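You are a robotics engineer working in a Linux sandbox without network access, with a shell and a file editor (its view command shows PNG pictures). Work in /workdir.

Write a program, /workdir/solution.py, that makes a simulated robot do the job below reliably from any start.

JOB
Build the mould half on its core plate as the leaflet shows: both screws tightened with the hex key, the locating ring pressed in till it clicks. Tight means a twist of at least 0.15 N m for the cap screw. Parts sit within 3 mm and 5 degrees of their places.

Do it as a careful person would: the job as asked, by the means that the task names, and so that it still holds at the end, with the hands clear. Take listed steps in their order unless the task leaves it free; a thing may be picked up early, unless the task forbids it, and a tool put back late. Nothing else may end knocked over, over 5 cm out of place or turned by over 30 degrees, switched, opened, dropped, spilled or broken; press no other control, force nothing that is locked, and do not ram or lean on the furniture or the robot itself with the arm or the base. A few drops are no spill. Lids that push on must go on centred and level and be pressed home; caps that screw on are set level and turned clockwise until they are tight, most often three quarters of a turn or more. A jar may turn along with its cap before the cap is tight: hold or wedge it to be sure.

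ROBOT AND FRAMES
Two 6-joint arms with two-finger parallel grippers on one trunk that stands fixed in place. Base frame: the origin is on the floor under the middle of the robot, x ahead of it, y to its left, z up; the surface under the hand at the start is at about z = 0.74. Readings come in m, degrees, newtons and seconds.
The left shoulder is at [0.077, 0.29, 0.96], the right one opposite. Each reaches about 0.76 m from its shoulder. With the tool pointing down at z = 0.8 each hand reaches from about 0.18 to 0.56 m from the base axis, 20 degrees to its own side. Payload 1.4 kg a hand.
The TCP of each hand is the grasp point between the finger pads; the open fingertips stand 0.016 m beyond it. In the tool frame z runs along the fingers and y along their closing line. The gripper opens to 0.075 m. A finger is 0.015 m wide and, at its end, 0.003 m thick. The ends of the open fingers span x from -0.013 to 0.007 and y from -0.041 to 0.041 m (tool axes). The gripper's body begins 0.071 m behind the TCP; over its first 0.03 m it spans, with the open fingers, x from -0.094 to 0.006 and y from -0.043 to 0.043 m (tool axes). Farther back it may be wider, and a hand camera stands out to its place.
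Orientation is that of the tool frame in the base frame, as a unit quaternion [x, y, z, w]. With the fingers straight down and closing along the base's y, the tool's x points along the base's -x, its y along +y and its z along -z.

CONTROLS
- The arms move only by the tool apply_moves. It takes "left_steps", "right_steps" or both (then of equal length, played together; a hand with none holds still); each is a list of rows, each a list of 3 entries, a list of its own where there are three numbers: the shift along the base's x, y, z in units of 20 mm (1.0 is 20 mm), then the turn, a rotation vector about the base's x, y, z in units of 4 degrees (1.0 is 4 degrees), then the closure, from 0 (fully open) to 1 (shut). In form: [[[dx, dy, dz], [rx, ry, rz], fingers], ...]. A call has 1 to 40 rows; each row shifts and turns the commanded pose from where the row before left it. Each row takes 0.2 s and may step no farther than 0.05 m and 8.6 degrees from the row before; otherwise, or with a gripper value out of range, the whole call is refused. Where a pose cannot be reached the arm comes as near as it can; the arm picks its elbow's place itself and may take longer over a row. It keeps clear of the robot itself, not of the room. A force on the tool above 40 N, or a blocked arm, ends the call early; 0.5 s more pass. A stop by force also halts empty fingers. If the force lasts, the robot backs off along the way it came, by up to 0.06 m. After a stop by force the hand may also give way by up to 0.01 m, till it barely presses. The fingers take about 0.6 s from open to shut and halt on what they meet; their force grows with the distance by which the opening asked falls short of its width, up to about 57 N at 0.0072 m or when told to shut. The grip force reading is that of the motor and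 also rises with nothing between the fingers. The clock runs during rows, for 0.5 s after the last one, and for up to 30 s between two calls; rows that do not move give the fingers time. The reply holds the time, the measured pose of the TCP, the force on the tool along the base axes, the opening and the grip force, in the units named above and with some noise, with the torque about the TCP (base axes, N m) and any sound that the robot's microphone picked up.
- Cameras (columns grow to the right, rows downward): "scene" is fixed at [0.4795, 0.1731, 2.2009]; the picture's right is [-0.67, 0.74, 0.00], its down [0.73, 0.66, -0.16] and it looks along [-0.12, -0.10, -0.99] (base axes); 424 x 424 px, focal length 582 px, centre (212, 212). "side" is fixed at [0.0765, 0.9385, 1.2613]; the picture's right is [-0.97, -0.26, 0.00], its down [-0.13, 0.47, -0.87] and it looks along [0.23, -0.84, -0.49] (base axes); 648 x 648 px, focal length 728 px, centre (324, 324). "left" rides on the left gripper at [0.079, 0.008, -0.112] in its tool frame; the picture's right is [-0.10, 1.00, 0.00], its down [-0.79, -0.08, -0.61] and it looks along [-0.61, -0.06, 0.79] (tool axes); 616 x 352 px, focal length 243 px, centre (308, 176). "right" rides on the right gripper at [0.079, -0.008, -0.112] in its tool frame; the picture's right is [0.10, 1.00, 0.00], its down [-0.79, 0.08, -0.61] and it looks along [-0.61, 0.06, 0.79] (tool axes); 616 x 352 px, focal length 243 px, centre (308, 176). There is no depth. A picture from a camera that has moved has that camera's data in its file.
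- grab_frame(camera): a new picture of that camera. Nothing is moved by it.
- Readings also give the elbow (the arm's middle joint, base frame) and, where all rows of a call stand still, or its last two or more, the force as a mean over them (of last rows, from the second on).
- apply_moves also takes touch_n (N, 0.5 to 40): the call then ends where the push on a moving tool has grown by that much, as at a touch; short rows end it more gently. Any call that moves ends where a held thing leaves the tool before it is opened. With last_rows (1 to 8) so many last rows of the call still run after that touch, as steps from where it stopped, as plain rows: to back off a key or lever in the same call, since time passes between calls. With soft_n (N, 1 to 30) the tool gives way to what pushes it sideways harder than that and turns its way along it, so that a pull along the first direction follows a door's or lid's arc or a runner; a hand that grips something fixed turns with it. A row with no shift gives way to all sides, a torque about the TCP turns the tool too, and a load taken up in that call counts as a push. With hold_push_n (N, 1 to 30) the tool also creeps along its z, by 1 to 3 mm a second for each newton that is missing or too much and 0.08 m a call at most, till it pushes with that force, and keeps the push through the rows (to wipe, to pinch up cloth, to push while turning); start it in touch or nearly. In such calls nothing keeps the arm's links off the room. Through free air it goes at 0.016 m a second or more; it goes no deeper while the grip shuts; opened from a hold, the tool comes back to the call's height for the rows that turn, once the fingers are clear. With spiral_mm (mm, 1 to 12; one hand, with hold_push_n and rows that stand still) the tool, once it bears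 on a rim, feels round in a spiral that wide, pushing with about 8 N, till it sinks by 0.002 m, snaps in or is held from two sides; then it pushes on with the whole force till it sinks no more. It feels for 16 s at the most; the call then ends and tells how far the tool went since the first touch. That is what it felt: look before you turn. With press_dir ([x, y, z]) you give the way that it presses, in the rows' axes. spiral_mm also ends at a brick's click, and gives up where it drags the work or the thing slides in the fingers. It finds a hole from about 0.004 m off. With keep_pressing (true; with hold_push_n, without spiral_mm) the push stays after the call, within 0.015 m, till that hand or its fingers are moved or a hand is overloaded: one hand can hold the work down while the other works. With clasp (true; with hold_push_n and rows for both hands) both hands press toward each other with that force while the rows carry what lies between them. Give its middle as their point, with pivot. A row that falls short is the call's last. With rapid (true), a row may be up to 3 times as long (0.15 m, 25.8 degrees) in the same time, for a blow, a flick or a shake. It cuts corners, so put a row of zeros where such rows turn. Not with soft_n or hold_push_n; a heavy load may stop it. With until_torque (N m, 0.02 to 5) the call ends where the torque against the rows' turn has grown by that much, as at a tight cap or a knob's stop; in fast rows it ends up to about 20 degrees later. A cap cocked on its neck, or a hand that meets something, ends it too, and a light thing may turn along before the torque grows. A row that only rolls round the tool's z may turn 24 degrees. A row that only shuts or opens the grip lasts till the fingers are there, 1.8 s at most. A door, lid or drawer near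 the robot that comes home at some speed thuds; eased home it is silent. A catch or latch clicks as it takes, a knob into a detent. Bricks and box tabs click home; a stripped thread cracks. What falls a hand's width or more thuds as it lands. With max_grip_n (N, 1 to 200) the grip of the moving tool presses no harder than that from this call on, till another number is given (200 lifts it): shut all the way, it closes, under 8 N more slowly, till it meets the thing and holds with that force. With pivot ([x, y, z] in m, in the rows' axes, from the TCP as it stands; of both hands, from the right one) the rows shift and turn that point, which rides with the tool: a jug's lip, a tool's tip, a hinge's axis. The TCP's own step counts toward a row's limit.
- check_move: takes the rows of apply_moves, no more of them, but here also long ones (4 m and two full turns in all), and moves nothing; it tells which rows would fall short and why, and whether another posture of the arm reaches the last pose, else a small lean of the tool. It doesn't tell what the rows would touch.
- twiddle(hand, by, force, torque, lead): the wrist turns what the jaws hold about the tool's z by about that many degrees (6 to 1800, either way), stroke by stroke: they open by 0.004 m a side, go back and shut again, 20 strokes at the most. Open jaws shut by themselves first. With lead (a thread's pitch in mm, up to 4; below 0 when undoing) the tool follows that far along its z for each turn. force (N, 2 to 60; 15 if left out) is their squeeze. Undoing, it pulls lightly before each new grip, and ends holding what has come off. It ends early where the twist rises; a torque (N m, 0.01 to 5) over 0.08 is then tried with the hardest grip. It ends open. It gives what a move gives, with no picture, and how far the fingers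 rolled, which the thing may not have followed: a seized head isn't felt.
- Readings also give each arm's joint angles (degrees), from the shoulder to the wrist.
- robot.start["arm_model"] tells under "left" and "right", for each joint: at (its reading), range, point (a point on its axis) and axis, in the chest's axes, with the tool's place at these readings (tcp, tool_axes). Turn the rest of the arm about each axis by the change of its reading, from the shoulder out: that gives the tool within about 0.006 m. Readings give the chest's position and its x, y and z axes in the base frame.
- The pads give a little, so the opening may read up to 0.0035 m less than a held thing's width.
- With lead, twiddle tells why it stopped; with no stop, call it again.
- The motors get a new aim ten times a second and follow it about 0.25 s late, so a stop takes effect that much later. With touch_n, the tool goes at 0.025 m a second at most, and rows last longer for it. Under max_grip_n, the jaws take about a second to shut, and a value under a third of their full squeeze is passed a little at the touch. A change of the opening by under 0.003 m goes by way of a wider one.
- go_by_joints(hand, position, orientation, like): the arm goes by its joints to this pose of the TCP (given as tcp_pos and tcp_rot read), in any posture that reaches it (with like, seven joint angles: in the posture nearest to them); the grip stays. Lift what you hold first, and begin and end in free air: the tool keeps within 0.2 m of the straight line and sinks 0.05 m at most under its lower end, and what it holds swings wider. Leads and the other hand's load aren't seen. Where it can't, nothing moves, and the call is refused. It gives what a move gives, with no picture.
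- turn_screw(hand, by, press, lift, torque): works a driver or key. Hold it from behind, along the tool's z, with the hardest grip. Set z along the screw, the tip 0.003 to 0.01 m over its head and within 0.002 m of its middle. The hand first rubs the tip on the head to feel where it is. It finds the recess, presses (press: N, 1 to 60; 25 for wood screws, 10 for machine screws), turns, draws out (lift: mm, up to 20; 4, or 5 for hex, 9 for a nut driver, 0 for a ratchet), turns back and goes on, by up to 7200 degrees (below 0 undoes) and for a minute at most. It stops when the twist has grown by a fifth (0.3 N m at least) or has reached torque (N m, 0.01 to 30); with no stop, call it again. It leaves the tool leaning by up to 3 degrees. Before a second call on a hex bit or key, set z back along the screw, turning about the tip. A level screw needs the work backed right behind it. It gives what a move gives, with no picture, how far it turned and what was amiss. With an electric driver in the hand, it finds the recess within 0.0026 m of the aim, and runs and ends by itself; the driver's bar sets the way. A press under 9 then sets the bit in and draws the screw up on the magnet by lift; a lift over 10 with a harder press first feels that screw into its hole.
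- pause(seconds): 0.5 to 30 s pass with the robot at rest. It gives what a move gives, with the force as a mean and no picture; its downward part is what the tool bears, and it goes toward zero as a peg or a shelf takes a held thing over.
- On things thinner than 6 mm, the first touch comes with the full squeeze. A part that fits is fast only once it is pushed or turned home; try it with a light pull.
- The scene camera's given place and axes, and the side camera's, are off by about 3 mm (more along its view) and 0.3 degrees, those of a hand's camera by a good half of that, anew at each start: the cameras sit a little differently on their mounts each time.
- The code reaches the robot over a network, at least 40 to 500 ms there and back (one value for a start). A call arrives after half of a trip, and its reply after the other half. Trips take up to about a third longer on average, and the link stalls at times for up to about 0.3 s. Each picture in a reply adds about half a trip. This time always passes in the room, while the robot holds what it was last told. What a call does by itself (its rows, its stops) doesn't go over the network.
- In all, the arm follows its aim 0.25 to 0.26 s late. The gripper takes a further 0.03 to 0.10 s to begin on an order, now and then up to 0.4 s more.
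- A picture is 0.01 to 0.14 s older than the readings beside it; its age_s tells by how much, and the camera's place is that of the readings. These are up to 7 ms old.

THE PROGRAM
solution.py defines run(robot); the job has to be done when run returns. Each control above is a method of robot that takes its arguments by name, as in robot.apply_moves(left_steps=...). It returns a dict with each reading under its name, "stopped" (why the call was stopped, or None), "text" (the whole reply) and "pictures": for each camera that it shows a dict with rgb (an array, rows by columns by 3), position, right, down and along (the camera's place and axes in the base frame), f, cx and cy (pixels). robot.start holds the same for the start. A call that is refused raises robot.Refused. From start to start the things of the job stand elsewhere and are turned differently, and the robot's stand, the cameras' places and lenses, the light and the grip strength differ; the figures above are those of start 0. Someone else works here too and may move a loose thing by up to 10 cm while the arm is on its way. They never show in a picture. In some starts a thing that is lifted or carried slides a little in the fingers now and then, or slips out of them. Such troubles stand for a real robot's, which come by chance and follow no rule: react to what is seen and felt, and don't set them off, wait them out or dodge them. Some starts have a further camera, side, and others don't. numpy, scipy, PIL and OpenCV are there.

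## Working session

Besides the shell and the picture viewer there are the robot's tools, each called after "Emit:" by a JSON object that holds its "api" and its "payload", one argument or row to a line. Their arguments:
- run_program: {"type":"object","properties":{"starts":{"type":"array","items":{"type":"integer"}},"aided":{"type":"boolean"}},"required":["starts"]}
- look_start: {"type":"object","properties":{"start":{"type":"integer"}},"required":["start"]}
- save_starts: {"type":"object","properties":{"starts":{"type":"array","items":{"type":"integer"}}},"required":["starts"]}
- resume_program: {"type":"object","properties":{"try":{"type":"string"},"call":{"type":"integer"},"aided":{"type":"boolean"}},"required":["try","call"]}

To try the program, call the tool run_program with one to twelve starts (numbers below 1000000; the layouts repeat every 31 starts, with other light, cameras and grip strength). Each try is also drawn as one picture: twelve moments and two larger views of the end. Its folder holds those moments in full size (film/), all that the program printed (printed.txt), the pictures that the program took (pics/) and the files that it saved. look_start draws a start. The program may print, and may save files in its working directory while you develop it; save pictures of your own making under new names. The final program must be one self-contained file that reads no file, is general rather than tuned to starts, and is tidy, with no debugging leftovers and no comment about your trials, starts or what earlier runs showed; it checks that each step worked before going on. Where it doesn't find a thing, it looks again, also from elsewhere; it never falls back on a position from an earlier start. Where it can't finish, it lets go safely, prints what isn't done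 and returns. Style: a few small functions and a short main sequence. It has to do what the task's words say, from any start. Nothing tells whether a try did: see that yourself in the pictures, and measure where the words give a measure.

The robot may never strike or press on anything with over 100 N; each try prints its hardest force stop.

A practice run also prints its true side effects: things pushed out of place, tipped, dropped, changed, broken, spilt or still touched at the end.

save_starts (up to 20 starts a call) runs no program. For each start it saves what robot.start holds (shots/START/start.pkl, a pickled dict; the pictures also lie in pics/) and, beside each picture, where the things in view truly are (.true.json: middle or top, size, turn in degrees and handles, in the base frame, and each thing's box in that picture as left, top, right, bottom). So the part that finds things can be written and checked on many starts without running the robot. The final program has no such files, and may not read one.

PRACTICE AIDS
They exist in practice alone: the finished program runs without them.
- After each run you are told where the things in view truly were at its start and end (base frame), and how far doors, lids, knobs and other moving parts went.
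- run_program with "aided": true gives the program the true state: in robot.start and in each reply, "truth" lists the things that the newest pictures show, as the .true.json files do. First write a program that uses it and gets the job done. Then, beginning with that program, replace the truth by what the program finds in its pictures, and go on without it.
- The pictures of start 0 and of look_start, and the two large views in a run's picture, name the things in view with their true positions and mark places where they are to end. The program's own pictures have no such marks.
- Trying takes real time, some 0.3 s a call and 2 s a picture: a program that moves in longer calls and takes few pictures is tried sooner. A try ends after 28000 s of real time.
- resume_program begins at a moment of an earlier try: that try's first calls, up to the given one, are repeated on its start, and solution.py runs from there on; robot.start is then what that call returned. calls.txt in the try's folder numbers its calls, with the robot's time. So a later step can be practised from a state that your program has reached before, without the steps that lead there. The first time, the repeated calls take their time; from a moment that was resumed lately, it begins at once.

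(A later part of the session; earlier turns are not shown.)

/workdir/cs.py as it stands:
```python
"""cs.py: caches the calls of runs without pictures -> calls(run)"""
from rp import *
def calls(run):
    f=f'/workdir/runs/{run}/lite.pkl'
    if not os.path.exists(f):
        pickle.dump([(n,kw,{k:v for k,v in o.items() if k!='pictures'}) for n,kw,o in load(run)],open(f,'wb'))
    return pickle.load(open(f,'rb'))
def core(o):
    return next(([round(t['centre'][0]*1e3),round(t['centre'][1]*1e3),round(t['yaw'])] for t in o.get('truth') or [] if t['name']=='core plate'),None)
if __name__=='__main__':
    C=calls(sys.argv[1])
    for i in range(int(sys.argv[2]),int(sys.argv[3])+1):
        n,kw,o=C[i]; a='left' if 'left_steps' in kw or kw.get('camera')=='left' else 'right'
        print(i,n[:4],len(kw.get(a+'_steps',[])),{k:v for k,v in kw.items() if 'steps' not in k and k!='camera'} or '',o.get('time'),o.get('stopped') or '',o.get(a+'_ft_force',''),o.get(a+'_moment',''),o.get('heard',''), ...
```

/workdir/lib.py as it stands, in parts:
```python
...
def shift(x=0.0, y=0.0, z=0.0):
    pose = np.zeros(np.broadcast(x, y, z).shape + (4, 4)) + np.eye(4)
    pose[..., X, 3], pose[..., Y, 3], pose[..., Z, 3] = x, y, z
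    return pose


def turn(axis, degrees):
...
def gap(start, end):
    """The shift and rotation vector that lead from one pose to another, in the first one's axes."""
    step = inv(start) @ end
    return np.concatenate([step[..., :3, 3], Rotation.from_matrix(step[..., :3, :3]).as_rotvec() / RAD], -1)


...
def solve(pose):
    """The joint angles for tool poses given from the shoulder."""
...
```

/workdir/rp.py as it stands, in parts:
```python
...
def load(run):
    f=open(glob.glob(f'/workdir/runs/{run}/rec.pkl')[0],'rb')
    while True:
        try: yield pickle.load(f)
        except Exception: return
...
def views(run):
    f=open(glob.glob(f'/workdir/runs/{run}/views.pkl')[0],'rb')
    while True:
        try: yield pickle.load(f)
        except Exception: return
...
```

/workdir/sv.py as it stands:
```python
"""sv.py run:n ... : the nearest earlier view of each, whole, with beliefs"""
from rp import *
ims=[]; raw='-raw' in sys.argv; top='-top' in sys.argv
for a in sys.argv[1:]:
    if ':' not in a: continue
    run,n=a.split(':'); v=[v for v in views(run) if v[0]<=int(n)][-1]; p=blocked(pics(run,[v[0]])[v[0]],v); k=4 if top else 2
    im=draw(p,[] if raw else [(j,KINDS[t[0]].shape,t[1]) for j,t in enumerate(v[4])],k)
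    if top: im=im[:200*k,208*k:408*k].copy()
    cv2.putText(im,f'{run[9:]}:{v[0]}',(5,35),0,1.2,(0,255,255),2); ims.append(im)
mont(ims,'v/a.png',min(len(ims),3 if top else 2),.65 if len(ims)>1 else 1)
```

```bash
cd /workdir; python - <<'EOF'
from cs import *
for run in ['014_start28','010_start14']:
    last=None; D=[]
    for i,(n,kw,o) in enumerate(load(run)):
        if i>300: break
        if n=='apply_moves': last=o
        elif n=='grab_frame' and kw['camera']!='scene':
            a=kw['camera']; s=1 if a=='left' else -1; d=o['pictures'][a]
            T=shift(*np.multiply(d['position'],1e3)); T[:3,:3]=Rotation.from_matrix(np.transpose([d['right'],d['down'],d['along']])).as_matrix()
            T=T@inv(shift(79.1, 8 * s, -112.4) @ turn(Z, 90 + 5.6 * s) @ turn(X, -37.73))
            P=shift(*np.multiply(last[a+'_tcp_pos'],1e3)); P[:3,:3]=Rotation.from_quat(last[a+'_tcp_rot']).as_matrix()
            g=gap(P,T); D.append(norm(g[:3]))
            if norm(g[:3])>1 or norm(g[3:])>.5 or (a=='left' and i<185 and '28' in run): print(run,i,a,g.round(1),d['age_s'],solve(inv(shift(60,300*s,960))@T).round())
    print(np.quantile(D,[.5,.9,.99]))
for v in views('014_start28'):
    if v[1]=='left' and v[0]<185: print(v[0],[(t[0][:6],round(t[4][0],2),round(t[4][2])) for t in v[4] if t[3] is not None and t[4] and t[0]!='leaflet'][:6])
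EOF
python sv.py 014_start28:152 014_start28:156
```

```text
014_start28 6 left [-0.9 -0.3 -0.2  0.  -0.1  0. ] 0.035 [-31.  23.  91.  50.   0.   0.]
014_start28 8 left [-0.4  0.1  0.1 -0.  -0.1 -0. ] 0.04 [ 4. 31. 80. 72. 45. 95.]
014_start28 10 left [-0.2 -0.8  0.   0.1 -0.  -0. ] 0.039 [-66.  32.  76.  74. -43. -99.]
014_start28 12 left [-0.6 -0.3  0.5  0.1 -0.  -0.1] 0.021 [-62.  -5. 125.  32. -37. -54.]
014_start28 14 left [-0.6  0.1  0.4  0.  -0.   0. ] 0.048 [ -1.  -6. 126.  31.  37.  49.]
014_start28 16 left [-0.4  0.4 -0.1  0.   0.   0.1] 0.021 [-40.  48.  59.  71.   1.  79.]
014_start28 18 left [-0.7 -0.5 -0.1  0.  -0.1 -0. ] 0.043 [-40.  27.  79.  61.   1.  -2.]
014_start28 20 left [-0.6 -0.5 -0.1  0.  -0.1  0. ] 0.04 [-5. 26. 80. 60. -0. -2.]
014_start28 22 left [-0.5 -0.7 -0.2 -0.   0.   0. ] 0.02 [31. 26. 80. 60. -1. -1.]
014_start28 25 right [-0.7  1.2 -0.5  0.1 -0.   0. ] 0.035 [42. 24. 90. 36. -1.  0.]
014_start28 27 right [-0.1  0.8 -1.2  0.  -0.1  0.1] 0.017 [72. 48. 48. 82. 45. 86.]
014_start28 29 right [-1.5  0.3  0.   0.1  0.1 -0.1] 0.049 [ 13.  47.  51.  80. -45. -93.]
014_start28 31 right [-0.9  1.4 -0.2 -0.  -0.  -0. ] 0.034 [ 43.  -8. 130.  12.   1.  -3.]
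014_start28 33 right [-1.1  1.1 -0.1  0.2  0.1  0.1] 0.034 [ 20.   7. 113.  27. -34. -46.]
014_start28 35 right [-0.2  1.5 -0.8  0.   0.  -0. ] 0.043 [ 66.   8. 111.  30.  34.  41.]
014_start28 38 left [-0.3  0.3  0.3 -0.  -0.   0.1] 0.016 [-72.  55.  66.  10.  -1.  -4.]
014_start28 40 left [-0.4 -0.4 -0.1 -0.  -0.1  0. ] 0.021 [-71.  59.  67.   5.   0.  -3.]
014_start28 44 left [-0.7  0.3  0.2  0.1 -0.1  0. ] 0.031 [-71.  59.  67.   7.   1.  -3.]
014_start28 46 left [-0.5 -0.5  0.3 -0.  -0.1 -0.1] 0.03 [-40.  34. 104.  20. -37. -61.]
014_start28 48 left [-0.3 -0.5  0.1 -0.  -0.   0. ] 0.049 [-40.  36. 106.  16. -38. -61.]
014_start28 50 left [-0.7 -0.9  0.2  0.1 -0.1 -0. ] 0.022 [-40.  36. 105.  16. -38. -61.]
014_start28 52 left [-0.4 -0.4  0.3  0.  -0.1 -0.1] 0.033 [-40.  36. 105.  16. -38. -61.]
014_start28 58 left [-0.4 -0.5  0.4  0.  -0.  -0.1] 0.028 [-40.  32. 102.  23. -38. -61.]
014_start28 60 left [-0.8 -0.2  0.1 -0.1 -0.1  0. ] 0.032 [-52.  46.  73.  37.  -1.  -8.]
014_start28 62 left [-0.9 -0.1 -0.2  0.1 -0.1 -0. ] 0.047 [-53.  49.  76.  31.  -1.  -7.]
014_start28 67 left [-0.6  0.1  0.1  0.  -0.1 -0. ] 0.033 [-53.  49.  76.  33.  -1.  -7.]
014_start28 69 left [-0.6  0.2 -0.3 -0.  -0.   0.1] 0.026 [-27.  46.  76.  43.  16.  48.]
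014_start28 71 left [-0.6  0.1  0.1 -0.  -0.   0. ] 0.045 [-28.  49.  75.  43.  13.  48.]
014_start28 73 left [-0.3  0.  -0.1  0.  -0.  -0. ] 0.045 [-28.  49.  76.  42.  13.  48.]
014_start28 75 left [-0.4  0.1 -0.3 -0.  -0.1  0.1] 0.045 [-28.  49.  75.  43.  13.  48.]
014_start28 82 left [-0.5  0.4 -0.2  0.  -0.   0. ] 0.029 [-28.  46.  73.  48.  13.  48.]
014_start28 84 left [-0.6  0.3  0.  -0.  -0.1  0.1] 0.018 [-57.  35.  91.  39.  18.  55.]
014_start28 86 left [-0.3  0.5 -0.1  0.   0.   0. ] 0.026 [-57.  40.  94.  33.  18.  55.]
014_start28 90 left [-0.2  0.4  0.1 -0.   0.  -0.1] 0.036 [-57.  39.  93.  35.  18.  55.]
014_start28 92 left [-0.7  0.3  0.2  0.  -0.   0. ] 0.036 [-32.  40.  85.  39.  14.  43.]
014_start28 94 left [-0.2 -0.   0.1 -0.1  0.   0. ] 0.021 [-32.  42.  87.  36.  14.  43.]
014_start28 96 left [-0.4  0.3 -0.2 -0.  -0.  -0. ] 0.022 [-33.  42.  87.  36.  13.  43.]
014_start28 98 left [-0.5  0.2 -0.2  0.  -0.1  0. ] 0.033 [-33.  43.  86.  36.  13.  43.]
014_start28 100 left [-0.4  0.3  0.1 -0.  -0.1  0. ] 0.044 [-33.  42.  87.  36.  13.  43.]
014_start28 102 left [-0.6  0.2 -0.1 -0.  -0.1 -0.1] 0.044 [-33.  42.  86.  37.  13.  43.]
014_start28 109 left [-0.8  0.3 -0.2  0.1 -0.   0.1] 0.029 [-32.  40.  83.  42.  13.  43.]
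014_start28 112 right [-0.5  0.9 -1.2  0.2 -0.  -0. ] 0.045 [ -2.  57.  63.  14.  -7. -12.]
014_start28 114 right [-0.4  1.4 -0.6  0.1 -0.   0.1] 0.039 [ -2.  60.  67.   7.  -6. -12.]
014_start28 116 right [-0.3  1.1 -0.8  0.1  0.  -0.1] 0.017 [ -2.  61.  67.   7.  -7. -12.]
014_start28 120 right [-0.5  1.5 -0.8  0.2 -0.   0. ] 0.041 [ -2.  60.  66.   9.  -7. -11.]
014_start28 122 right [-0.8  1.3 -0.5 -0.1  0.   0. ] 0.025 [60. 45. 90.  8. 26. 27.]
014_start28 124 right [-0.3  1.4 -0.7  0.1 -0.1  0. ] 0.044 [60. 47. 90.  5. 26. 27.]
014_start28 129 right [-0.6  1.5 -0.5  0.1 -0.  -0. ] 0.048 [60. 43. 89.  9. 26. 27.]
014_start28 132 left [-0.6  0.2  0.1  0.  -0.1  0. ] 0.019 [-29.  26. 106.  36.   5.  24.]
014_start28 134 left [-0.7 -0.3 -0.  -0.   0.   0. ] 0.037 [-29.  31. 110.  28.   5.  24.]
014_start28 138 left [-0.3 -0.1 -0.  -0.   0.  -0. ] 0.047 [-29.  30. 109.  30.   5.  25.]
014_start28 140 left [-0.5 -0.8  0.1  0.  -0.   0. ] 0.019 [-31.  56.  57.  60.  -7. -59.]
014_start28 142 left [-0.3 -0.9  0.2  0.1 -0.  -0. ] 0.021 [-31.  57.  60.  56.  -7. -59.]
014_start28 144 left [-0.4 -0.8  0.   0.1 -0.  -0. ] 0.042 [-31.  56.  60.  56.  -7. -59.]
014_start28 150 left [-0.5 -0.8  0.   0.  -0.1 -0. ] 0.036 [-31.  54.  57.  61.  -7. -59.]
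014_start28 152 left [-0.8 -0.1  0.4  0.  -0.1 -0.1] 0.03 [36. 74. 32. 64. 51. 78.]
014_start28 154 left [-0.7 -0.2  0.4 -0.1 -0.1 -0. ] 0.047 [36. 73. 44. 53. 51. 77.]
014_start28 156 left [-0.9 -0.2 -0.  -0.  -0.1  0.1] 0.027 [36. 73. 40. 55. 51. 78.]
014_start28 163 left [-0.8  0.   0.1  0.1 -0.1  0.1] 0.018 [36. 74. 40. 57. 51. 77.]
014_start28 165 left [-0.   0.2 -0.3 -0.1  0.  -0. ] 0.02 [-22.  46.  75.  55.  53.  84.]
014_start28 167 left [-0.3  0.  -0.  -0.  -0.1  0. ] 0.036 [-22.  47.  76.  51.  53.  84.]
014_start28 169 left [-0.4 -0.1  0.1  0.1 -0.   0.1] 0.038 [-22.  47.  77.  50.  53.  83.]
014_start28 180 left [-0.5  0.3 -0.1 -0.  -0.1  0.1] 0.027 [-22.  47.  79.  48.  53.  84.]
014_start28 182 left [-0.1  0.3  0.1  0.1 -0.1  0. ] 0.019 [-28.  45.  72.  56.  21.  78.]
014_start28 184 left [-0.3  0.5  0.  -0.1 -0.1 -0. ] 0.04 [-29.  48.  75.  51.  21.  78.]
014_start28 215 left [ 0.1 -1.1 -0.   0.   0.1 -0. ] 0.042 [ 38.  15. 121.  42.  -2. -53.]
014_start28 223 left [-0.1 -1.  -0.3  0.   0.   0. ] 0.02 [ 39.  21. 126.  31.  -1. -53.]
014_start28 245 left [-0.5 -1.1 -0.  -0.   0.1  0.1] 0.039 [ -28.   46.   67.   63.   12. -101.]
014_start28 247 left [-0.4 -1.2 -0.3  0.1 -0.   0. ] 0.034 [ -27.   46.   71.   59.   12. -101.]
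014_start28 249 left [-0.2 -1.  -0.3  0.1  0.   0. ] 0.041 [ -27.   46.   71.   59.   12. -101.]
014_start28 288 right [ 0.3  0.6 -1.  -0.  -0.  -0. ] 0.036 [ 12.  19. 109.  25.  17.  27.]
014_start28 290 right [ 0.2  0.8 -1.3  0.  -0.   0. ] 0.041 [ 12.  24. 112.  17.  16.  26.]
014_start28 292 right [ 0.4  1.  -1.   0.1 -0.1  0.1] 0.018 [ 11.  24. 112.  17.  16.  26.]
014_start28 297 right [ 0.3  1.2 -1.  -0.  -0.1 -0. ] 0.036 [ 11.  19. 105.  30.  16.  25.]
014_start28 299 right [-0.7  1.2 -0.8  0.1 -0.   0.1] 0.018 [43. 44. 62. 43. -0. -3.]
[0.73 1.56 1.7 ]
010_start14 14 left [-2.   0.3 -0.  -0.  -0.6 -0. ] 0.093 [-46.  58.  33.  80.   0.  -0.]
010_start14 24 left [-0.9 -0.4 -0.2  0.  -0.  -0.1] 0.098 [64. 29. 76. 69. -1. -3.]
010_start14 35 right [ 1.1  0.1 -0.9  0.  -0.   0.1] 0.096 [ 23.  12. 106.  47.   0.   0.]
010_start14 37 right [ 0.4  1.2 -1.2  0.1 -0.  -0.1] 0.076 [ -15.   24.   89.   76.  -43. -105.]
010_start14 39 right [-0.2 -1.2 -0.9 -0.  -0.   0.1] 0.072 [ 63.  24.  88.  76.  45. 100.]
010_start14 41 right [ 1.  -0.5 -0.7  0.1 -0.1  0.1] 0.098 [20. 52. 50. 77.  2. 23.]
010_start14 43 right [ 0.4  1.  -1.1 -0.1  0.  -0.1] 0.093 [-11. -14. 132.  39. -38. -60.]
010_start14 45 right [ 0.1 -0.6 -1.1  0.  -0.   0. ] 0.091 [ 60. -14. 131.  40.  41.  55.]
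010_start14 47 right [ 1.   0.5 -0.9  0.1  0.   0.1] 0.096 [42. 26. 79. 62.  1. -2.]
010_start14 49 right [ 0.5 -0.3 -1.  -0.  -0.1 -0. ] 0.069 [ 7. 26. 79. 62.  2. -2.]
010_start14 51 right [ 0.4 -0.8 -0.9  0.  -0.1  0. ] 0.08 [-28.  26.  80.  62.   3.  -3.]
010_start14 53 right [-0.6 -1.2 -0.3 -0.  -0.   0.1] 0.087 [-64.  25.  79.  62.   3.  -3.]
010_start14 55 right [-0.1 -1.  -0.6 -0.  -0.1  0. ] 0.072 [-64.   6. 105.  67.   3.  -3.]
010_start14 57 right [ 0.7 -1.  -0.6 -0.   0.   0. ] 0.071 [-29.   7. 106.  68.   2.  -3.]
010_start14 59 right [ 1.2 -0.5 -0.7 -0.1 -0.1 -0.1] 0.078 [-41.  38.  90.  51.   3. -39.]
010_start14 61 right [ 1.4 -0.7 -0.8 -0.   0.1  0.1] 0.088 [-42.  42.  92.  45.   3. -40.]
010_start14 63 right [ 0.7 -0.7 -0.8  0.  -0.1 -0. ] 0.079 [-41.  42.  91.  46.   2. -40.]
010_start14 68 right [ 0.9 -0.5 -0.4  0.  -0.1 -0. ] 0.076 [-41.  42.  92.  47.   3. -40.]
010_start14 70 right [ 0.2  1.4 -0.4 -0.   0.  -0. ] 0.089 [ 31.  47.  76.  57.   1. -77.]
010_start14 72 right [ 0.2  1.6 -0.6 -0.  -0.  -0. ] 0.091 [ 31.  49.  77.  54.   2. -77.]
010_start14 74 right [ 0.3  1.6 -1.   0.   0.   0.1] 0.072 [ 31.  49.  77.  54.   2. -77.]
010_start14 88 right [ 0.1  1.3 -0.7  0.  -0.  -0. ] 0.097 [ 31.  49.  78.  54.   2. -77.]
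010_start14 90 right [ 0.6  1.6 -0.7 -0.   0.1 -0. ] 0.075 [ 31.  48.  77.  54.   2. -77.]
010_start14 92 right [ 0.3  1.7 -0.5  0.  -0.  -0. ] 0.095 [ 31.  48.  78.  54.   2. -77.]
010_start14 103 right [ 0.3  1.5 -0.8 -0.  -0.1  0. ] 0.074 [ 31.  45.  74.  60.   2. -78.]
010_start14 105 right [ 0.7  0.8 -1.1 -0.1 -0.1 -0.1] 0.1 [ -6.  57.  54.  55. -13. -54.]
010_start14 107 right [ 1.   0.6 -1.   0.  -0.   0.1] 0.08 [ -5.  60.  58.  49. -13. -53.]
010_start14 112 right [ 0.9  0.6 -1.   0.1 -0.   0. ] 0.1 [ -5.  60.  58.  51. -14. -53.]
010_start14 114 right [ 1.   0.2 -1.  -0.  -0.1  0.1] 0.077 [ 21.  34.  99.  29.  -1. -11.]
010_start14 116 right [ 0.8  0.1 -0.9  0.   0.   0.1] 0.072 [ 21.  35. 100.  26.  -1. -11.]
010_start14 118 right [ 0.6  1.2 -1.2 -0.1 -0.  -0.1] 0.093 [ 21.  36. 100.  25.  -1. -11.]
010_start14 120 right [ 0.9  0.7 -1.4 -0.  -0.   0.1] 0.083 [ 21.  35.  99.  26.  -1. -11.]
010_start14 126 right [ 0.4  0.3 -1.4 -0.  -0.2 -0. ] 0.091 [ 21.  32.  96.  32.  -2. -11.]
010_start14 128 right [ 0.3 -1.   0.5 -0.   0.1  0. ] 0.095 [-37.  29. 109.  54.   3.  -5.]
010_start14 130 right [ 0.5 -0.9 -0.9  0.  -0.1 -0.1] 0.075 [-37.  33. 112.  47.   3.  -5.]
010_start14 135 right [ 0.5 -0.9 -0.5 -0.   0.  -0. ] 0.08 [-37.  32. 112.  48.   3.  -5.]
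010_start14 137 right [ 0.8  1.6 -0.5 -0.1 -0.1 -0.1] 0.077 [ 37.  50.  72.  65.  11. -56.]
010_start14 139 right [ 1.   1.2 -0.3 -0.1 -0.1  0.1] 0.079 [ 37.  52.  73.  62.  11. -56.]
010_start14 145 right [ 0.5  1.3 -0.5  0.  -0.1 -0. ] 0.097 [ 37.  50.  70.  68.  11. -56.]
010_start14 147 right [ 0.9 -0.2 -0.8 -0.1 -0.1 -0. ] 0.089 [ -2.  16. 123.  31.  -1. -19.]
010_start14 149 right [ 1.2  0.1 -1.2 -0.  -0.  -0.1] 0.075 [ -3.  22. 126.  23.  -1. -20.]
010_start14 154 right [ 1.3 -0.2 -1.  -0.  -0.   0.1] 0.072 [ -2.  20. 126.  25.  -1. -20.]
010_start14 156 right [ 1.1 -0.4 -1.  -0.  -0.  -0.1] 0.097 [23. 35. 95. 41.  4. 19.]
010_start14 158 right [ 0.9 -0.5 -0.9  0.  -0.1 -0. ] 0.073 [23. 37. 97. 37.  5. 19.]
010_start14 160 right [ 0.6 -0.3 -1.  -0.  -0.   0. ] 0.08 [22. 37. 97. 37.  4. 19.]
010_start14 162 right [ 0.7 -0.5 -0.9 -0.  -0.1 -0.1] 0.077 [22. 37. 97. 37.  5. 20.]
010_start14 168 right [ 1.  -0.3 -1.  -0.1  0.  -0.1] 0.075 [22. 34. 93. 44.  5. 19.]
010_start14 196 right [ 0.2  1.3 -1.  -0.1 -0.1 -0. ] 0.092 [ 48.  39.  88.  25. -14. -31.]
010_start14 198 right [ 0.2  1.3 -0.9  0.1  0.   0. ] 0.088 [ 48.  43.  91.  19. -15. -32.]
010_start14 204 right [ 0.2  1.2 -0.8 -0.  -0.   0. ] 0.098 [ 48.  44.  91.  20. -15. -32.]
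010_start14 206 right [ 0.4 -0.5 -1.6 -0.   0.1  0.1] 0.099 [25. 28. 95. 29. 13. 19.]
010_start14 208 right [ 0.6 -0.1 -1.1 -0.1  0.  -0. ] 0.078 [25. 30. 98. 24. 14. 19.]
010_start14 215 right [ 0.6 -0.3 -1.1  0.1 -0.1  0.1] 0.089 [25. 30. 99. 23. 14. 19.]
010_start14 217 right [ 0.4 -0.8 -1.2 -0.  -0.1  0. ] 0.095 [61. 50. 65. 63.  1. 77.]
010_start14 219 right [ 0.7 -0.9 -0.9  0.   0.   0.1] 0.085 [61. 53. 69. 56.  1. 78.]
010_start14 224 right [ 0.5 -0.6 -0.7  0.  -0.1  0. ] 0.086 [61. 53. 70. 57.  1. 78.]
010_start14 226 right [ 0.8 -0.6 -0.8 -0.   0.   0. ] 0.077 [23. 35. 83. 63.  1. 35.]
010_start14 228 right [ 0.7 -0.6 -0.8 -0.  -0.   0. ] 0.069 [23. 36. 85. 59.  0. 35.]
010_start14 235 right [ 0.9 -0.5 -0.6 -0.1  0.   0. ] 0.08 [23. 36. 87. 58.  0. 35.]
010_start14 237 right [ 1.  -0.2 -1.2  0.  -0.   0. ] 0.096 [52. 34. 97. 40.  7. 35.]
010_start14 240 right [ 1.1 -0.3 -0.8  0.   0.   0. ] 0.094 [46. 44. 80. 46.  7. 31.]
010_start14 242 right [ 1.  -0.2 -1.  -0.  -0.1  0. ] 0.077 [46. 48. 83. 40.  7. 31.]
010_start14 249 right [ 1.  -0.1 -0.6 -0.1 -0.  -0. ] 0.1 [46. 48. 82. 42.  7. 32.]
010_start14 251 right [ 0.6 -1.1 -0.5 -0.1  0.1  0. ] 0.1 [24. 36. 82. 53.  6. 21.]
010_start14 253 right [ 0.7 -0.3 -0.9  0.1  0.1  0. ] 0.096 [24. 37. 85. 49.  6. 21.]
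010_start14 255 right [ 1.  -0.5 -1.  -0.1  0.   0. ] 0.093 [24. 37. 84. 49.  6. 21.]
010_start14 261 right [ 0.6  0.4 -1.2  0.1 -0.1 -0.1] 0.086 [24. 36. 80. 54.  6. 21.]
010_start14 263 right [-1.2 -0.2 -0.4 -0.   0.1 -0. ] 0.078 [-22.  23. 103.  53.   3.  93.]
010_start14 265 right [-1.5 -0.5 -0.3 -0.1  0.   0. ] 0.087 [-23.  26. 107.  46.   2.  93.]
010_start14 267 right [-1.4 -0.6 -0.8  0.  -0.   0. ] 0.098 [-23.  27. 108.  45.   2.  92.]
010_start14 272 right [-1.2 -0.6 -0.8 -0.  -0.  -0.1] 0.097 [-23.  22. 100.  58.   2.  92.]
010_start14 274 right [-0.3 -0.7 -0.9 -0.1 -0.1 -0. ] 0.099 [18. 36. 75. 69.  1. 75.]
010_start14 276 right [ 0.  -1.1 -0.5  0.  -0.   0.1] 0.077 [18. 37. 78. 65.  1. 75.]
010_start14 278 right [-0.8 -1.4 -0.2  0.1  0.   0.1] 0.078 [18. 37. 78. 65.  1. 75.]
010_start14 285 right [ 0.1 -1.1 -0.6  0.  -0.1 -0.1] 0.069 [18. 38. 77. 66.  1. 75.]
010_start14 287 right [ 1.2  0.7 -0.8 -0.1 -0.   0.1] 0.089 [ 15.  22. 102.  48.  -4. -36.]
010_start14 289 right [ 0.9  0.6 -1.2  0.  -0.1 -0.1] 0.068 [ 14.  25. 106.  40.  -4. -37.]
010_start14 294 right [ 1.   1.  -0.9  0.  -0.1  0. ] 0.087 [ 14.  20.  96.  56.  -4. -37.]
010_start14 295 right [ 1.   1.  -0.9  0.  -0.1  0. ] 0.092 [ 14.  20.  96.  56.  -4. -37.]
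010_start14 297 right [ 0.8 -0.6 -0.8 -0.   0.  -0. ] 0.089 [24. 42. 62. 69.  7. 36.]
010_start14 298 right [ 0.8 -0.6 -0.8 -0.   0.  -0. ] 0.08 [24. 42. 62. 69.  7. 36.]
010_start14 300 right [ 0.8 -0.6 -0.9  0.1  0.   0.1] 0.089 [24. 41. 67. 64.  6. 36.]
[1.39 1.71 1.91]
6 [('core p', 0.76, 1), ('rack', 0.87, 1), ('pin re', 0.79, 7), ('locati', 0.73, 2), ('core i', 0.81, 1), ('core i', 0.87, 2)]
8 [('core p', 0.69, 2)]
10 [('core p', 0.75, 2), ('rack', 0.86, 5), ('clamp ', 0.77, 8), ('ejecto', 0.8, 0), ('ejecto', 0.79, 0), ('ejecto', 0.73, 0)]
12 [('core p', 0.74, 5), ('rack', 0.89, 2), ('core i', 0.9, 5), ('ejecto', 0.65, 0)]
14 [('core p', 0.73, 0)]
16 [('core p', 0.67, 1), ('rack', 0.86, 2), ('clamp ', 0.76, 1), ('locati', 0.79, 1), ('core i', 0.75, 4), ('core i', 0.76, 5)]
18 [('core p', 0.71, 2), ('rack', 0.85, 1), ('locati', 0.77, 1), ('core i', 0.72, 0), ('core i', 0.75, 0), ('ejecto', 0.77, 0)]
20 [('core p', 0.8, 2), ('pin re', 0.87, 2), ('ejecto', 0.59, 3), ('spacer', 0.92, 4)]
22 [('pin re', 0.96, 2), ('suppor', 0.72, 3), ('return', 0.88, 1)]
38 [('rack', 0.94, 3), ('core i', 0.78, 1), ('sprue ', 0.65, 0)]
40 [('rack', 0.92, 1), ('core i', 0.73, 1)]
44 [('rack', 0.94, 5), ('core i', 0.76, 4), ('sprue ', 0.68, 3)]
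46 [('core p', 0.7, 12), ('rack', 0.78, 2), ('pin re', 0.76, 4), ('spacer', 0.55, 1), ('locati', 0.64, 2), ('core i', 0.67, 0)]
48 [('core p', 0.69, 3), ('rack', 0.82, 1), ('pin re', 0.81, 4), ('locati', 0.68, 1), ('core i', 0.62, 1), ('ejecto', 0.68, 0)]
50 [('core p', 0.69, 4), ('rack', 0.83, 1), ('pin re', 0.79, 4), ('locati', 0.74, 1), ('core i', 0.51, 0), ('ejecto', 0.62, 0)]
52 [('core p', 0.7, 4), ('rack', 0.82, 1), ('pin re', 0.81, 3), ('locati', 0.68, 1), ('core i', 0.52, 0), ('ejecto', 0.73, 0)]
58 [('core p', 0.69, 8), ('rack', 0.84, 3), ('pin re', 0.83, 4), ('spacer', 0.57, 1), ('locati', 0.71, 2), ('core i', 0.84, 2)]
60 [('core p', 0.7, 5), ('rack', 0.8, 1), ('locati', 0.48, 2), ('core i', 0.86, 0), ('sprue ', 0.72, 0), ('ejecto', 0.68, 0)]
62 [('core p', 0.69, 2), ('rack', 0.83, 1), ('locati', 0.48, 1), ('core i', 0.85, 0), ('core i', 0.82, 5), ('ejecto', 0.68, 0)]
67 [('core p', 0.71, 3), ('rack', 0.87, 1), ('locati', 0.42, 0), ('core i', 0.8, 4), ('core i', 0.83, 4), ('ejecto', 0.68, 0)]
69 [('core p', 0.83, 2), ('locati', 0.63, 6), ('core i', 0.94, 2), ('core i', 0.73, 3), ('core i', 0.76, 3), ('ejecto', 0.96, 0)]
71 [('core p', 0.78, 3), ('locati', 0.64, 1), ('core i', 0.86, 1), ('core i', 0.46, 0), ('core i', 0.72, 2)]
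73 [('core p', 0.76, 3), ('locati', 0.6, 1), ('core i', 0.99, 2), ('core i', 0.4, 0), ('core i', 0.76, 2)]
75 [('core p', 0.78, 3), ('locati', 0.72, 3), ('core i', 0.89, 1), ('core i', 0.57, 0), ('core i', 0.71, 1)]
82 [('core p', 0.8, 2), ('rack', 0.81, 1), ('locati', 0.77, 2), ('core i', 0.99, 2), ('core i', 0.73, 1), ('core i', 0.72, 2)]
84 [('rack', 0.94, 2), ('core i', 0.9, 1), ('sprue ', 0.81, 0), ('ejecto', 0.99, 0)]
86 [('rack', 0.94, 1), ('core i', 0.84, 0), ('sprue ', 0.93, 0)]
90 [('rack', 0.91, 3), ('core i', 0.75, 4)]
92 [('core p', 0.78, 5), ('rack', 0.89, 0), ('locati', 0.71, 2), ('core i', 0.97, 3), ('core i', 0.88, 1), ('core i', 0.75, 2)]
94 [('core p', 0.72, 1), ('rack', 0.93, 0), ('locati', 0.71, 1), ('core i', 0.92, 1), ('core i', 0.95, 1), ('core i', 0.65, 2)]
96 [('core p', 0.74, 1), ('rack', 0.89, 1), ('locati', 0.68, 2), ('core i', 0.9, 1), ('core i', 0.96, 1), ('core i', 0.69, 1)]
98 [('core p', 0.71, 5), ('rack', 0.88, 0), ('locati', 0.68, 2), ('core i', 0.87, 2), ('core i', 0.92, 0), ('core i', 0.7, 0)]
100 [('core p', 0.73, 1), ('locati', 0.65, 1), ('core i', 0.92, 1), ('core i', 0.95, 1), ('core i', 0.69, 0)]
102 [('core p', 0.77, 1), ('rack', 0.9, 0), ('locati', 0.73, 1), ('core i', 0.89, 1), ('core i', 0.94, 1), ('core i', 0.7, 0)]
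109 [('core p', 0.82, 5), ('rack', 0.85, 1), ('locati', 0.75, 2), ('core i', 0.95, 6), ('core i', 0.92, 1), ('core i', 0.91, 3)]
132 [('core p', 0.74, 1), ('pin re', 0.83, 10), ('spacer', 0.92, 6), ('core i', 0.95, 0), ('core i', 0.9, 0), ('core i', 0.82, 5)]
134 [('core p', 0.69, 1), ('pin re', 0.76, 1), ('spacer', 0.93, 2), ('core i', 0.94, 0), ('core i', 0.86, 2)]
138 [('core p', 0.65, 3), ('pin re', 0.81, 1), ('spacer', 0.94, 1), ('core i', 0.93, 1), ('core i', 0.8, 14)]
140 [('core p', 0.75, 1), ('rack', 0.85, 1), ('pin re', 0.85, 11), ('locati', 0.79, 3), ('core i', 0.87, 2), ('core i', 0.86, 0)]
142 [('core p', 0.73, 1), ('rack', 0.87, 0), ('pin re', 0.87, 9), ('locati', 0.77, 2), ('core i', 0.85, 1), ('core i', 0.8, 0)]
144 [('core p', 0.7, 1), ('rack', 0.86, 1), ('pin re', 0.86, 8), ('locati', 0.78, 2), ('core i', 0.79, 2), ('core i', 0.83, 0)]
150 [('core p', 0.72, 2), ('rack', 0.84, 1), ('pin re', 0.85, 8), ('locati', 0.78, 2), ('core i', 0.91, 1), ('core i', 0.88, 0)]
152 [('ejecto', 0.76, 3), ('suppor', 0.94, 39)]
154 [('ejecto', 0.47, 19), ('suppor', 0.77, 19)]
156 [('ejecto', 0.77, 7), ('suppor', 0.86, 47)]
163 [('suppor', 0.56, 28)]
165 [('suppor', 0.5, 2), ('ejecto', 0.33, 0), ('cap sc', 0.48, 3), ('cap sc', 0.32, 1), ('hex ke', 0.33, 2)]
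167 [('core p', 0.34, 4), ('suppor', 0.45, 5), ('ejecto', 0.48, 0), ('cap sc', 0.32, 0), ('cap sc', 0.29, 1), ('hex ke', 0.4, 0)]
169 [('core p', 0.36, 3), ('suppor', 0.47, 2), ('cap sc', 0.32, 0), ('cap sc', 0.33, 1), ('hex ke', 0.39, 0)]
180 [('suppor', 0.9, 5)]
182 [('core p', 0.6, 4), ('suppor', 0.88, 5), ('locati', 0.73, 3)]
184 [('core p', 0.51, 3), ('suppor', 0.86, 9), ('locati', 0.69, 2)]
```

```bash
cd /workdir && wc -l src/* && cat src/j_screw.py
```

```text
  237 src/a_geometry.py
  156 src/b_vision.py
  239 src/c_belief.py
  100 src/d_find.py
   85 src/e_terrain.py
  172 src/f_arm.py
  264 src/g_world.py
  101 src/h_plan.py
  282 src/i_handle.py
  129 src/j_screw.py
   82 src/k_main.py
 1847 total


# ---------------------------------------------------------------- turning the screws

SOCKET, PITCH, HOME = 5.5, 1.25, 16.8
TIGHT = 0.32  # N m as read: the twist that the job asks for, and more than the joints' friction on top
SPANS = (186, 126, 66)  # whole sixths of a turn and the key's play in the socket


def socket_of(screw):
    """Where the key's tip stands when it is in a screw."""
    return shift(*(screw.pose @ shift(z=screw.shape.top - SOCKET))[:3, 3])


def is_in(key, screw):
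    x, y, z = gap(socket_of(screw), key.pose)[:3]
    log('  in?', np.array([x, y, z]))
    return abs(z) < 2.7 and np.hypot(x, y) < 5.5


def best_stroke(screw, arm, grip, terrain):
    """The price of the best stroke with the key, the yaw at which it starts, and how far it turns."""
    yaws = np.arange(360, 0, -3)
    prices = np.tile(access(arm, terrain, socket_of(screw) @ turn(Z, yaws), grip, 14)[:, 0], 2)
    poor_view = 25 * (grip.width > 60) + 25 * (grip.pose[Z, X] > -0.45) + 5 * (grip.pose[Z, X] < -0.88)
    options = []
    for span in SPANS:
        worst = np.lib.stride_tricks.sliding_window_view(prices, span // 3 + 1)[:len(yaws)].max(1)
        options.append((worst.min() + poor_view + 2000 / span - 10, yaws[worst.argmin()], span))
    return min(options)


def turning(arm, foot, angles, force):
    """The path that turns the key clockwise about its tip, pressing it down."""
    return [arm.pressing(arm.tool.joints_for(foot @ turn(Z, -angle) @ inv(arm.held.local)), foot[:3, 3], force)
            for angle in angles]


def key_angle(arm, foot):
    return (30 - gap(foot, arm.held.pose)[5]) % 360 - 30


def key_twist(arm):
    return abs(arm.reply[arm.name + '_moment'][Z])


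def sweep(arm, foot, end, force):
    """Turns the key on to an angle, and in small steps once it meets resistance; True if the screw is tight."""
    start = key_angle(arm, foot)
    try:
        arm.follow(turning(arm, foot, np.linspace(start, end, int(abs(end - start) / 5) + 2), force), until_torque=0.7 * TIGHT)
        if key_twist(arm) < TIGHT / 2:
            return False
    except Stopped as stop:
        if 'torque' not in str(stop):
            raise
    for angle in key_angle(arm, foot) + np.arange(1.2, 14, 1.2):
        arm.follow(turning(arm, foot, [angle] * 3, 4))
        log('  twist %.0f' % angle, arm.reply[arm.name + '_moment'])
        if key_twist(arm) > TIGHT:
            return True
    return False


def land(arm, foot):
    """Sets the key's tip on the screw's head and presses lightly."""
    path = arm.straight(foot @ shift(z=SOCKET - 2) @ inv(arm.held.local), 3)
    arm.follow([*path, *(arm.pressing(path[-1], foot[:3, 3], force) for force in (0.8, 1.6, 2.5, 2.5))])


def turn_back(arm, foot):
    """Draws the key out of the screw and turns it back above it."""
    angle, lift = key_angle(arm, foot) - 5, SOCKET + 8
    path = turning(arm, foot, [angle + 3, angle], 0)
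    arm.follow(path + [turning(arm, foot @ shift(z=height), [angle], 0)[0] for height in np.linspace(3, lift + 1, 4)])
    for _ in range(2):
        if gap(foot, arm.held.pose)[Z] < SOCKET + 3:
            log('  sticks', gap(foot, arm.held.pose))
            arm.rise(10, 5)
    arm.settle(glide([arm.aim] + turning(arm, foot @ shift(z=lift), np.linspace(angle, 0, 12), 0), 30))


def tighten(world, screw):
    """Turns a screw with the hex key, stroke by stroke, till it is tight."""
    arm = fetch(world, world.named('hex key'), lambda *way: best_stroke(screw, *way)[0])
    key, (_, start, span) = arm.held, best_stroke(screw, arm, arm.hold, world.terrain())
    log('stroke', _, start, span)
    gripped, felt, misses = key.local, None, 0

    def foot():
        """Where to aim the key's tip: as the camera shows it, or as it was felt when it last went in."""
        aside = (0, 0) if felt is None else np.clip(gap(felt, key.local)[:2], -3.5, 3.5)
        return socket_of(screw) @ turn(Z, start) @ shift(*aside)
    screw.doubt(spread_of((0.2, 0.2, 1.5, 0.1, 0.1, 0)))
    for count in range(8 + 2900 // span):
        key.doubt(spread_of((0.4, 0.05, 0.4, 0.3, 0.8 + misses, 0.3), arm.hold.pinch))
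        screw.doubt(spread_of((0.1, 0.1, 0.3 + misses, 0.1, 0.1, 0)))
        line_up(arm, foot, SOCKET + 8)
        land(arm, foot())
        aimed, direct, tight = gap(socket_of(screw) @ turn(Z, start), foot())[:2], is_in(key, screw), False
        if count and not direct:
            wiggle(arm, foot, 3 + 1.3 * misses, 3.2)
        if not direct and not is_in(key, screw):
            tight = sweep(arm, foot() @ shift(z=SOCKET - 2), 62, 3.2)
        if is_in(key, screw):
            found = aimed if direct else 0.3 * aimed - 0.7 * gap(key.pose, socket_of(screw))[:2]
            felt, misses = key.local @ shift(*-found), 0
            tight = tight or sweep(arm, foot() @ shift(z=-1), span, 2)
            screw.local = shift(z=max(-PITCH * (span - 6) / 360, HOME - screw.local[Z, 3])) @ screw.local
        else:
            felt, misses, tight = None, misses + 1, False
        log('STROKE', count, misses, 'direct' if direct else 'search', 'aim', aimed, 'key', gap(gripped, key.local)[[0, 1, 2, 4]], 'screw', screw.local[:3, 3], 'end', gap(foot(), key.pose)[:3], tight)
        turn_back(arm, foot())
        if tight:
            return check_screw(arm, screw)
        if misses == 5 or norm(gap(gripped, key.local)[:3]) > 11:
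            raise Trouble('the hex key needs a new grip')
    raise Trouble('the cap screw does not get tight')


def check_screw(arm, screw):
    """Sees that a screw's head has come down on the clamp plate; the last twist may have turned the mould."""
    core = screw.parent
    core.doubt(spread_of((3, 3, 0, 0, 0, 5)))
    screw.put(core, shift(*screw.local[:2, 3], HOME), IN_HOLE)
    arm.world.look(arm, screw, [along((0, 0, 1), 9)])
    log('  screw ends', screw.seen, screw.local[:3, 3], screw.match and np.array(screw.match[2:]))
    if screw.local[Z, 3] > HOME + 2:
        raise Trouble('the cap screw sticks before it is down')
```

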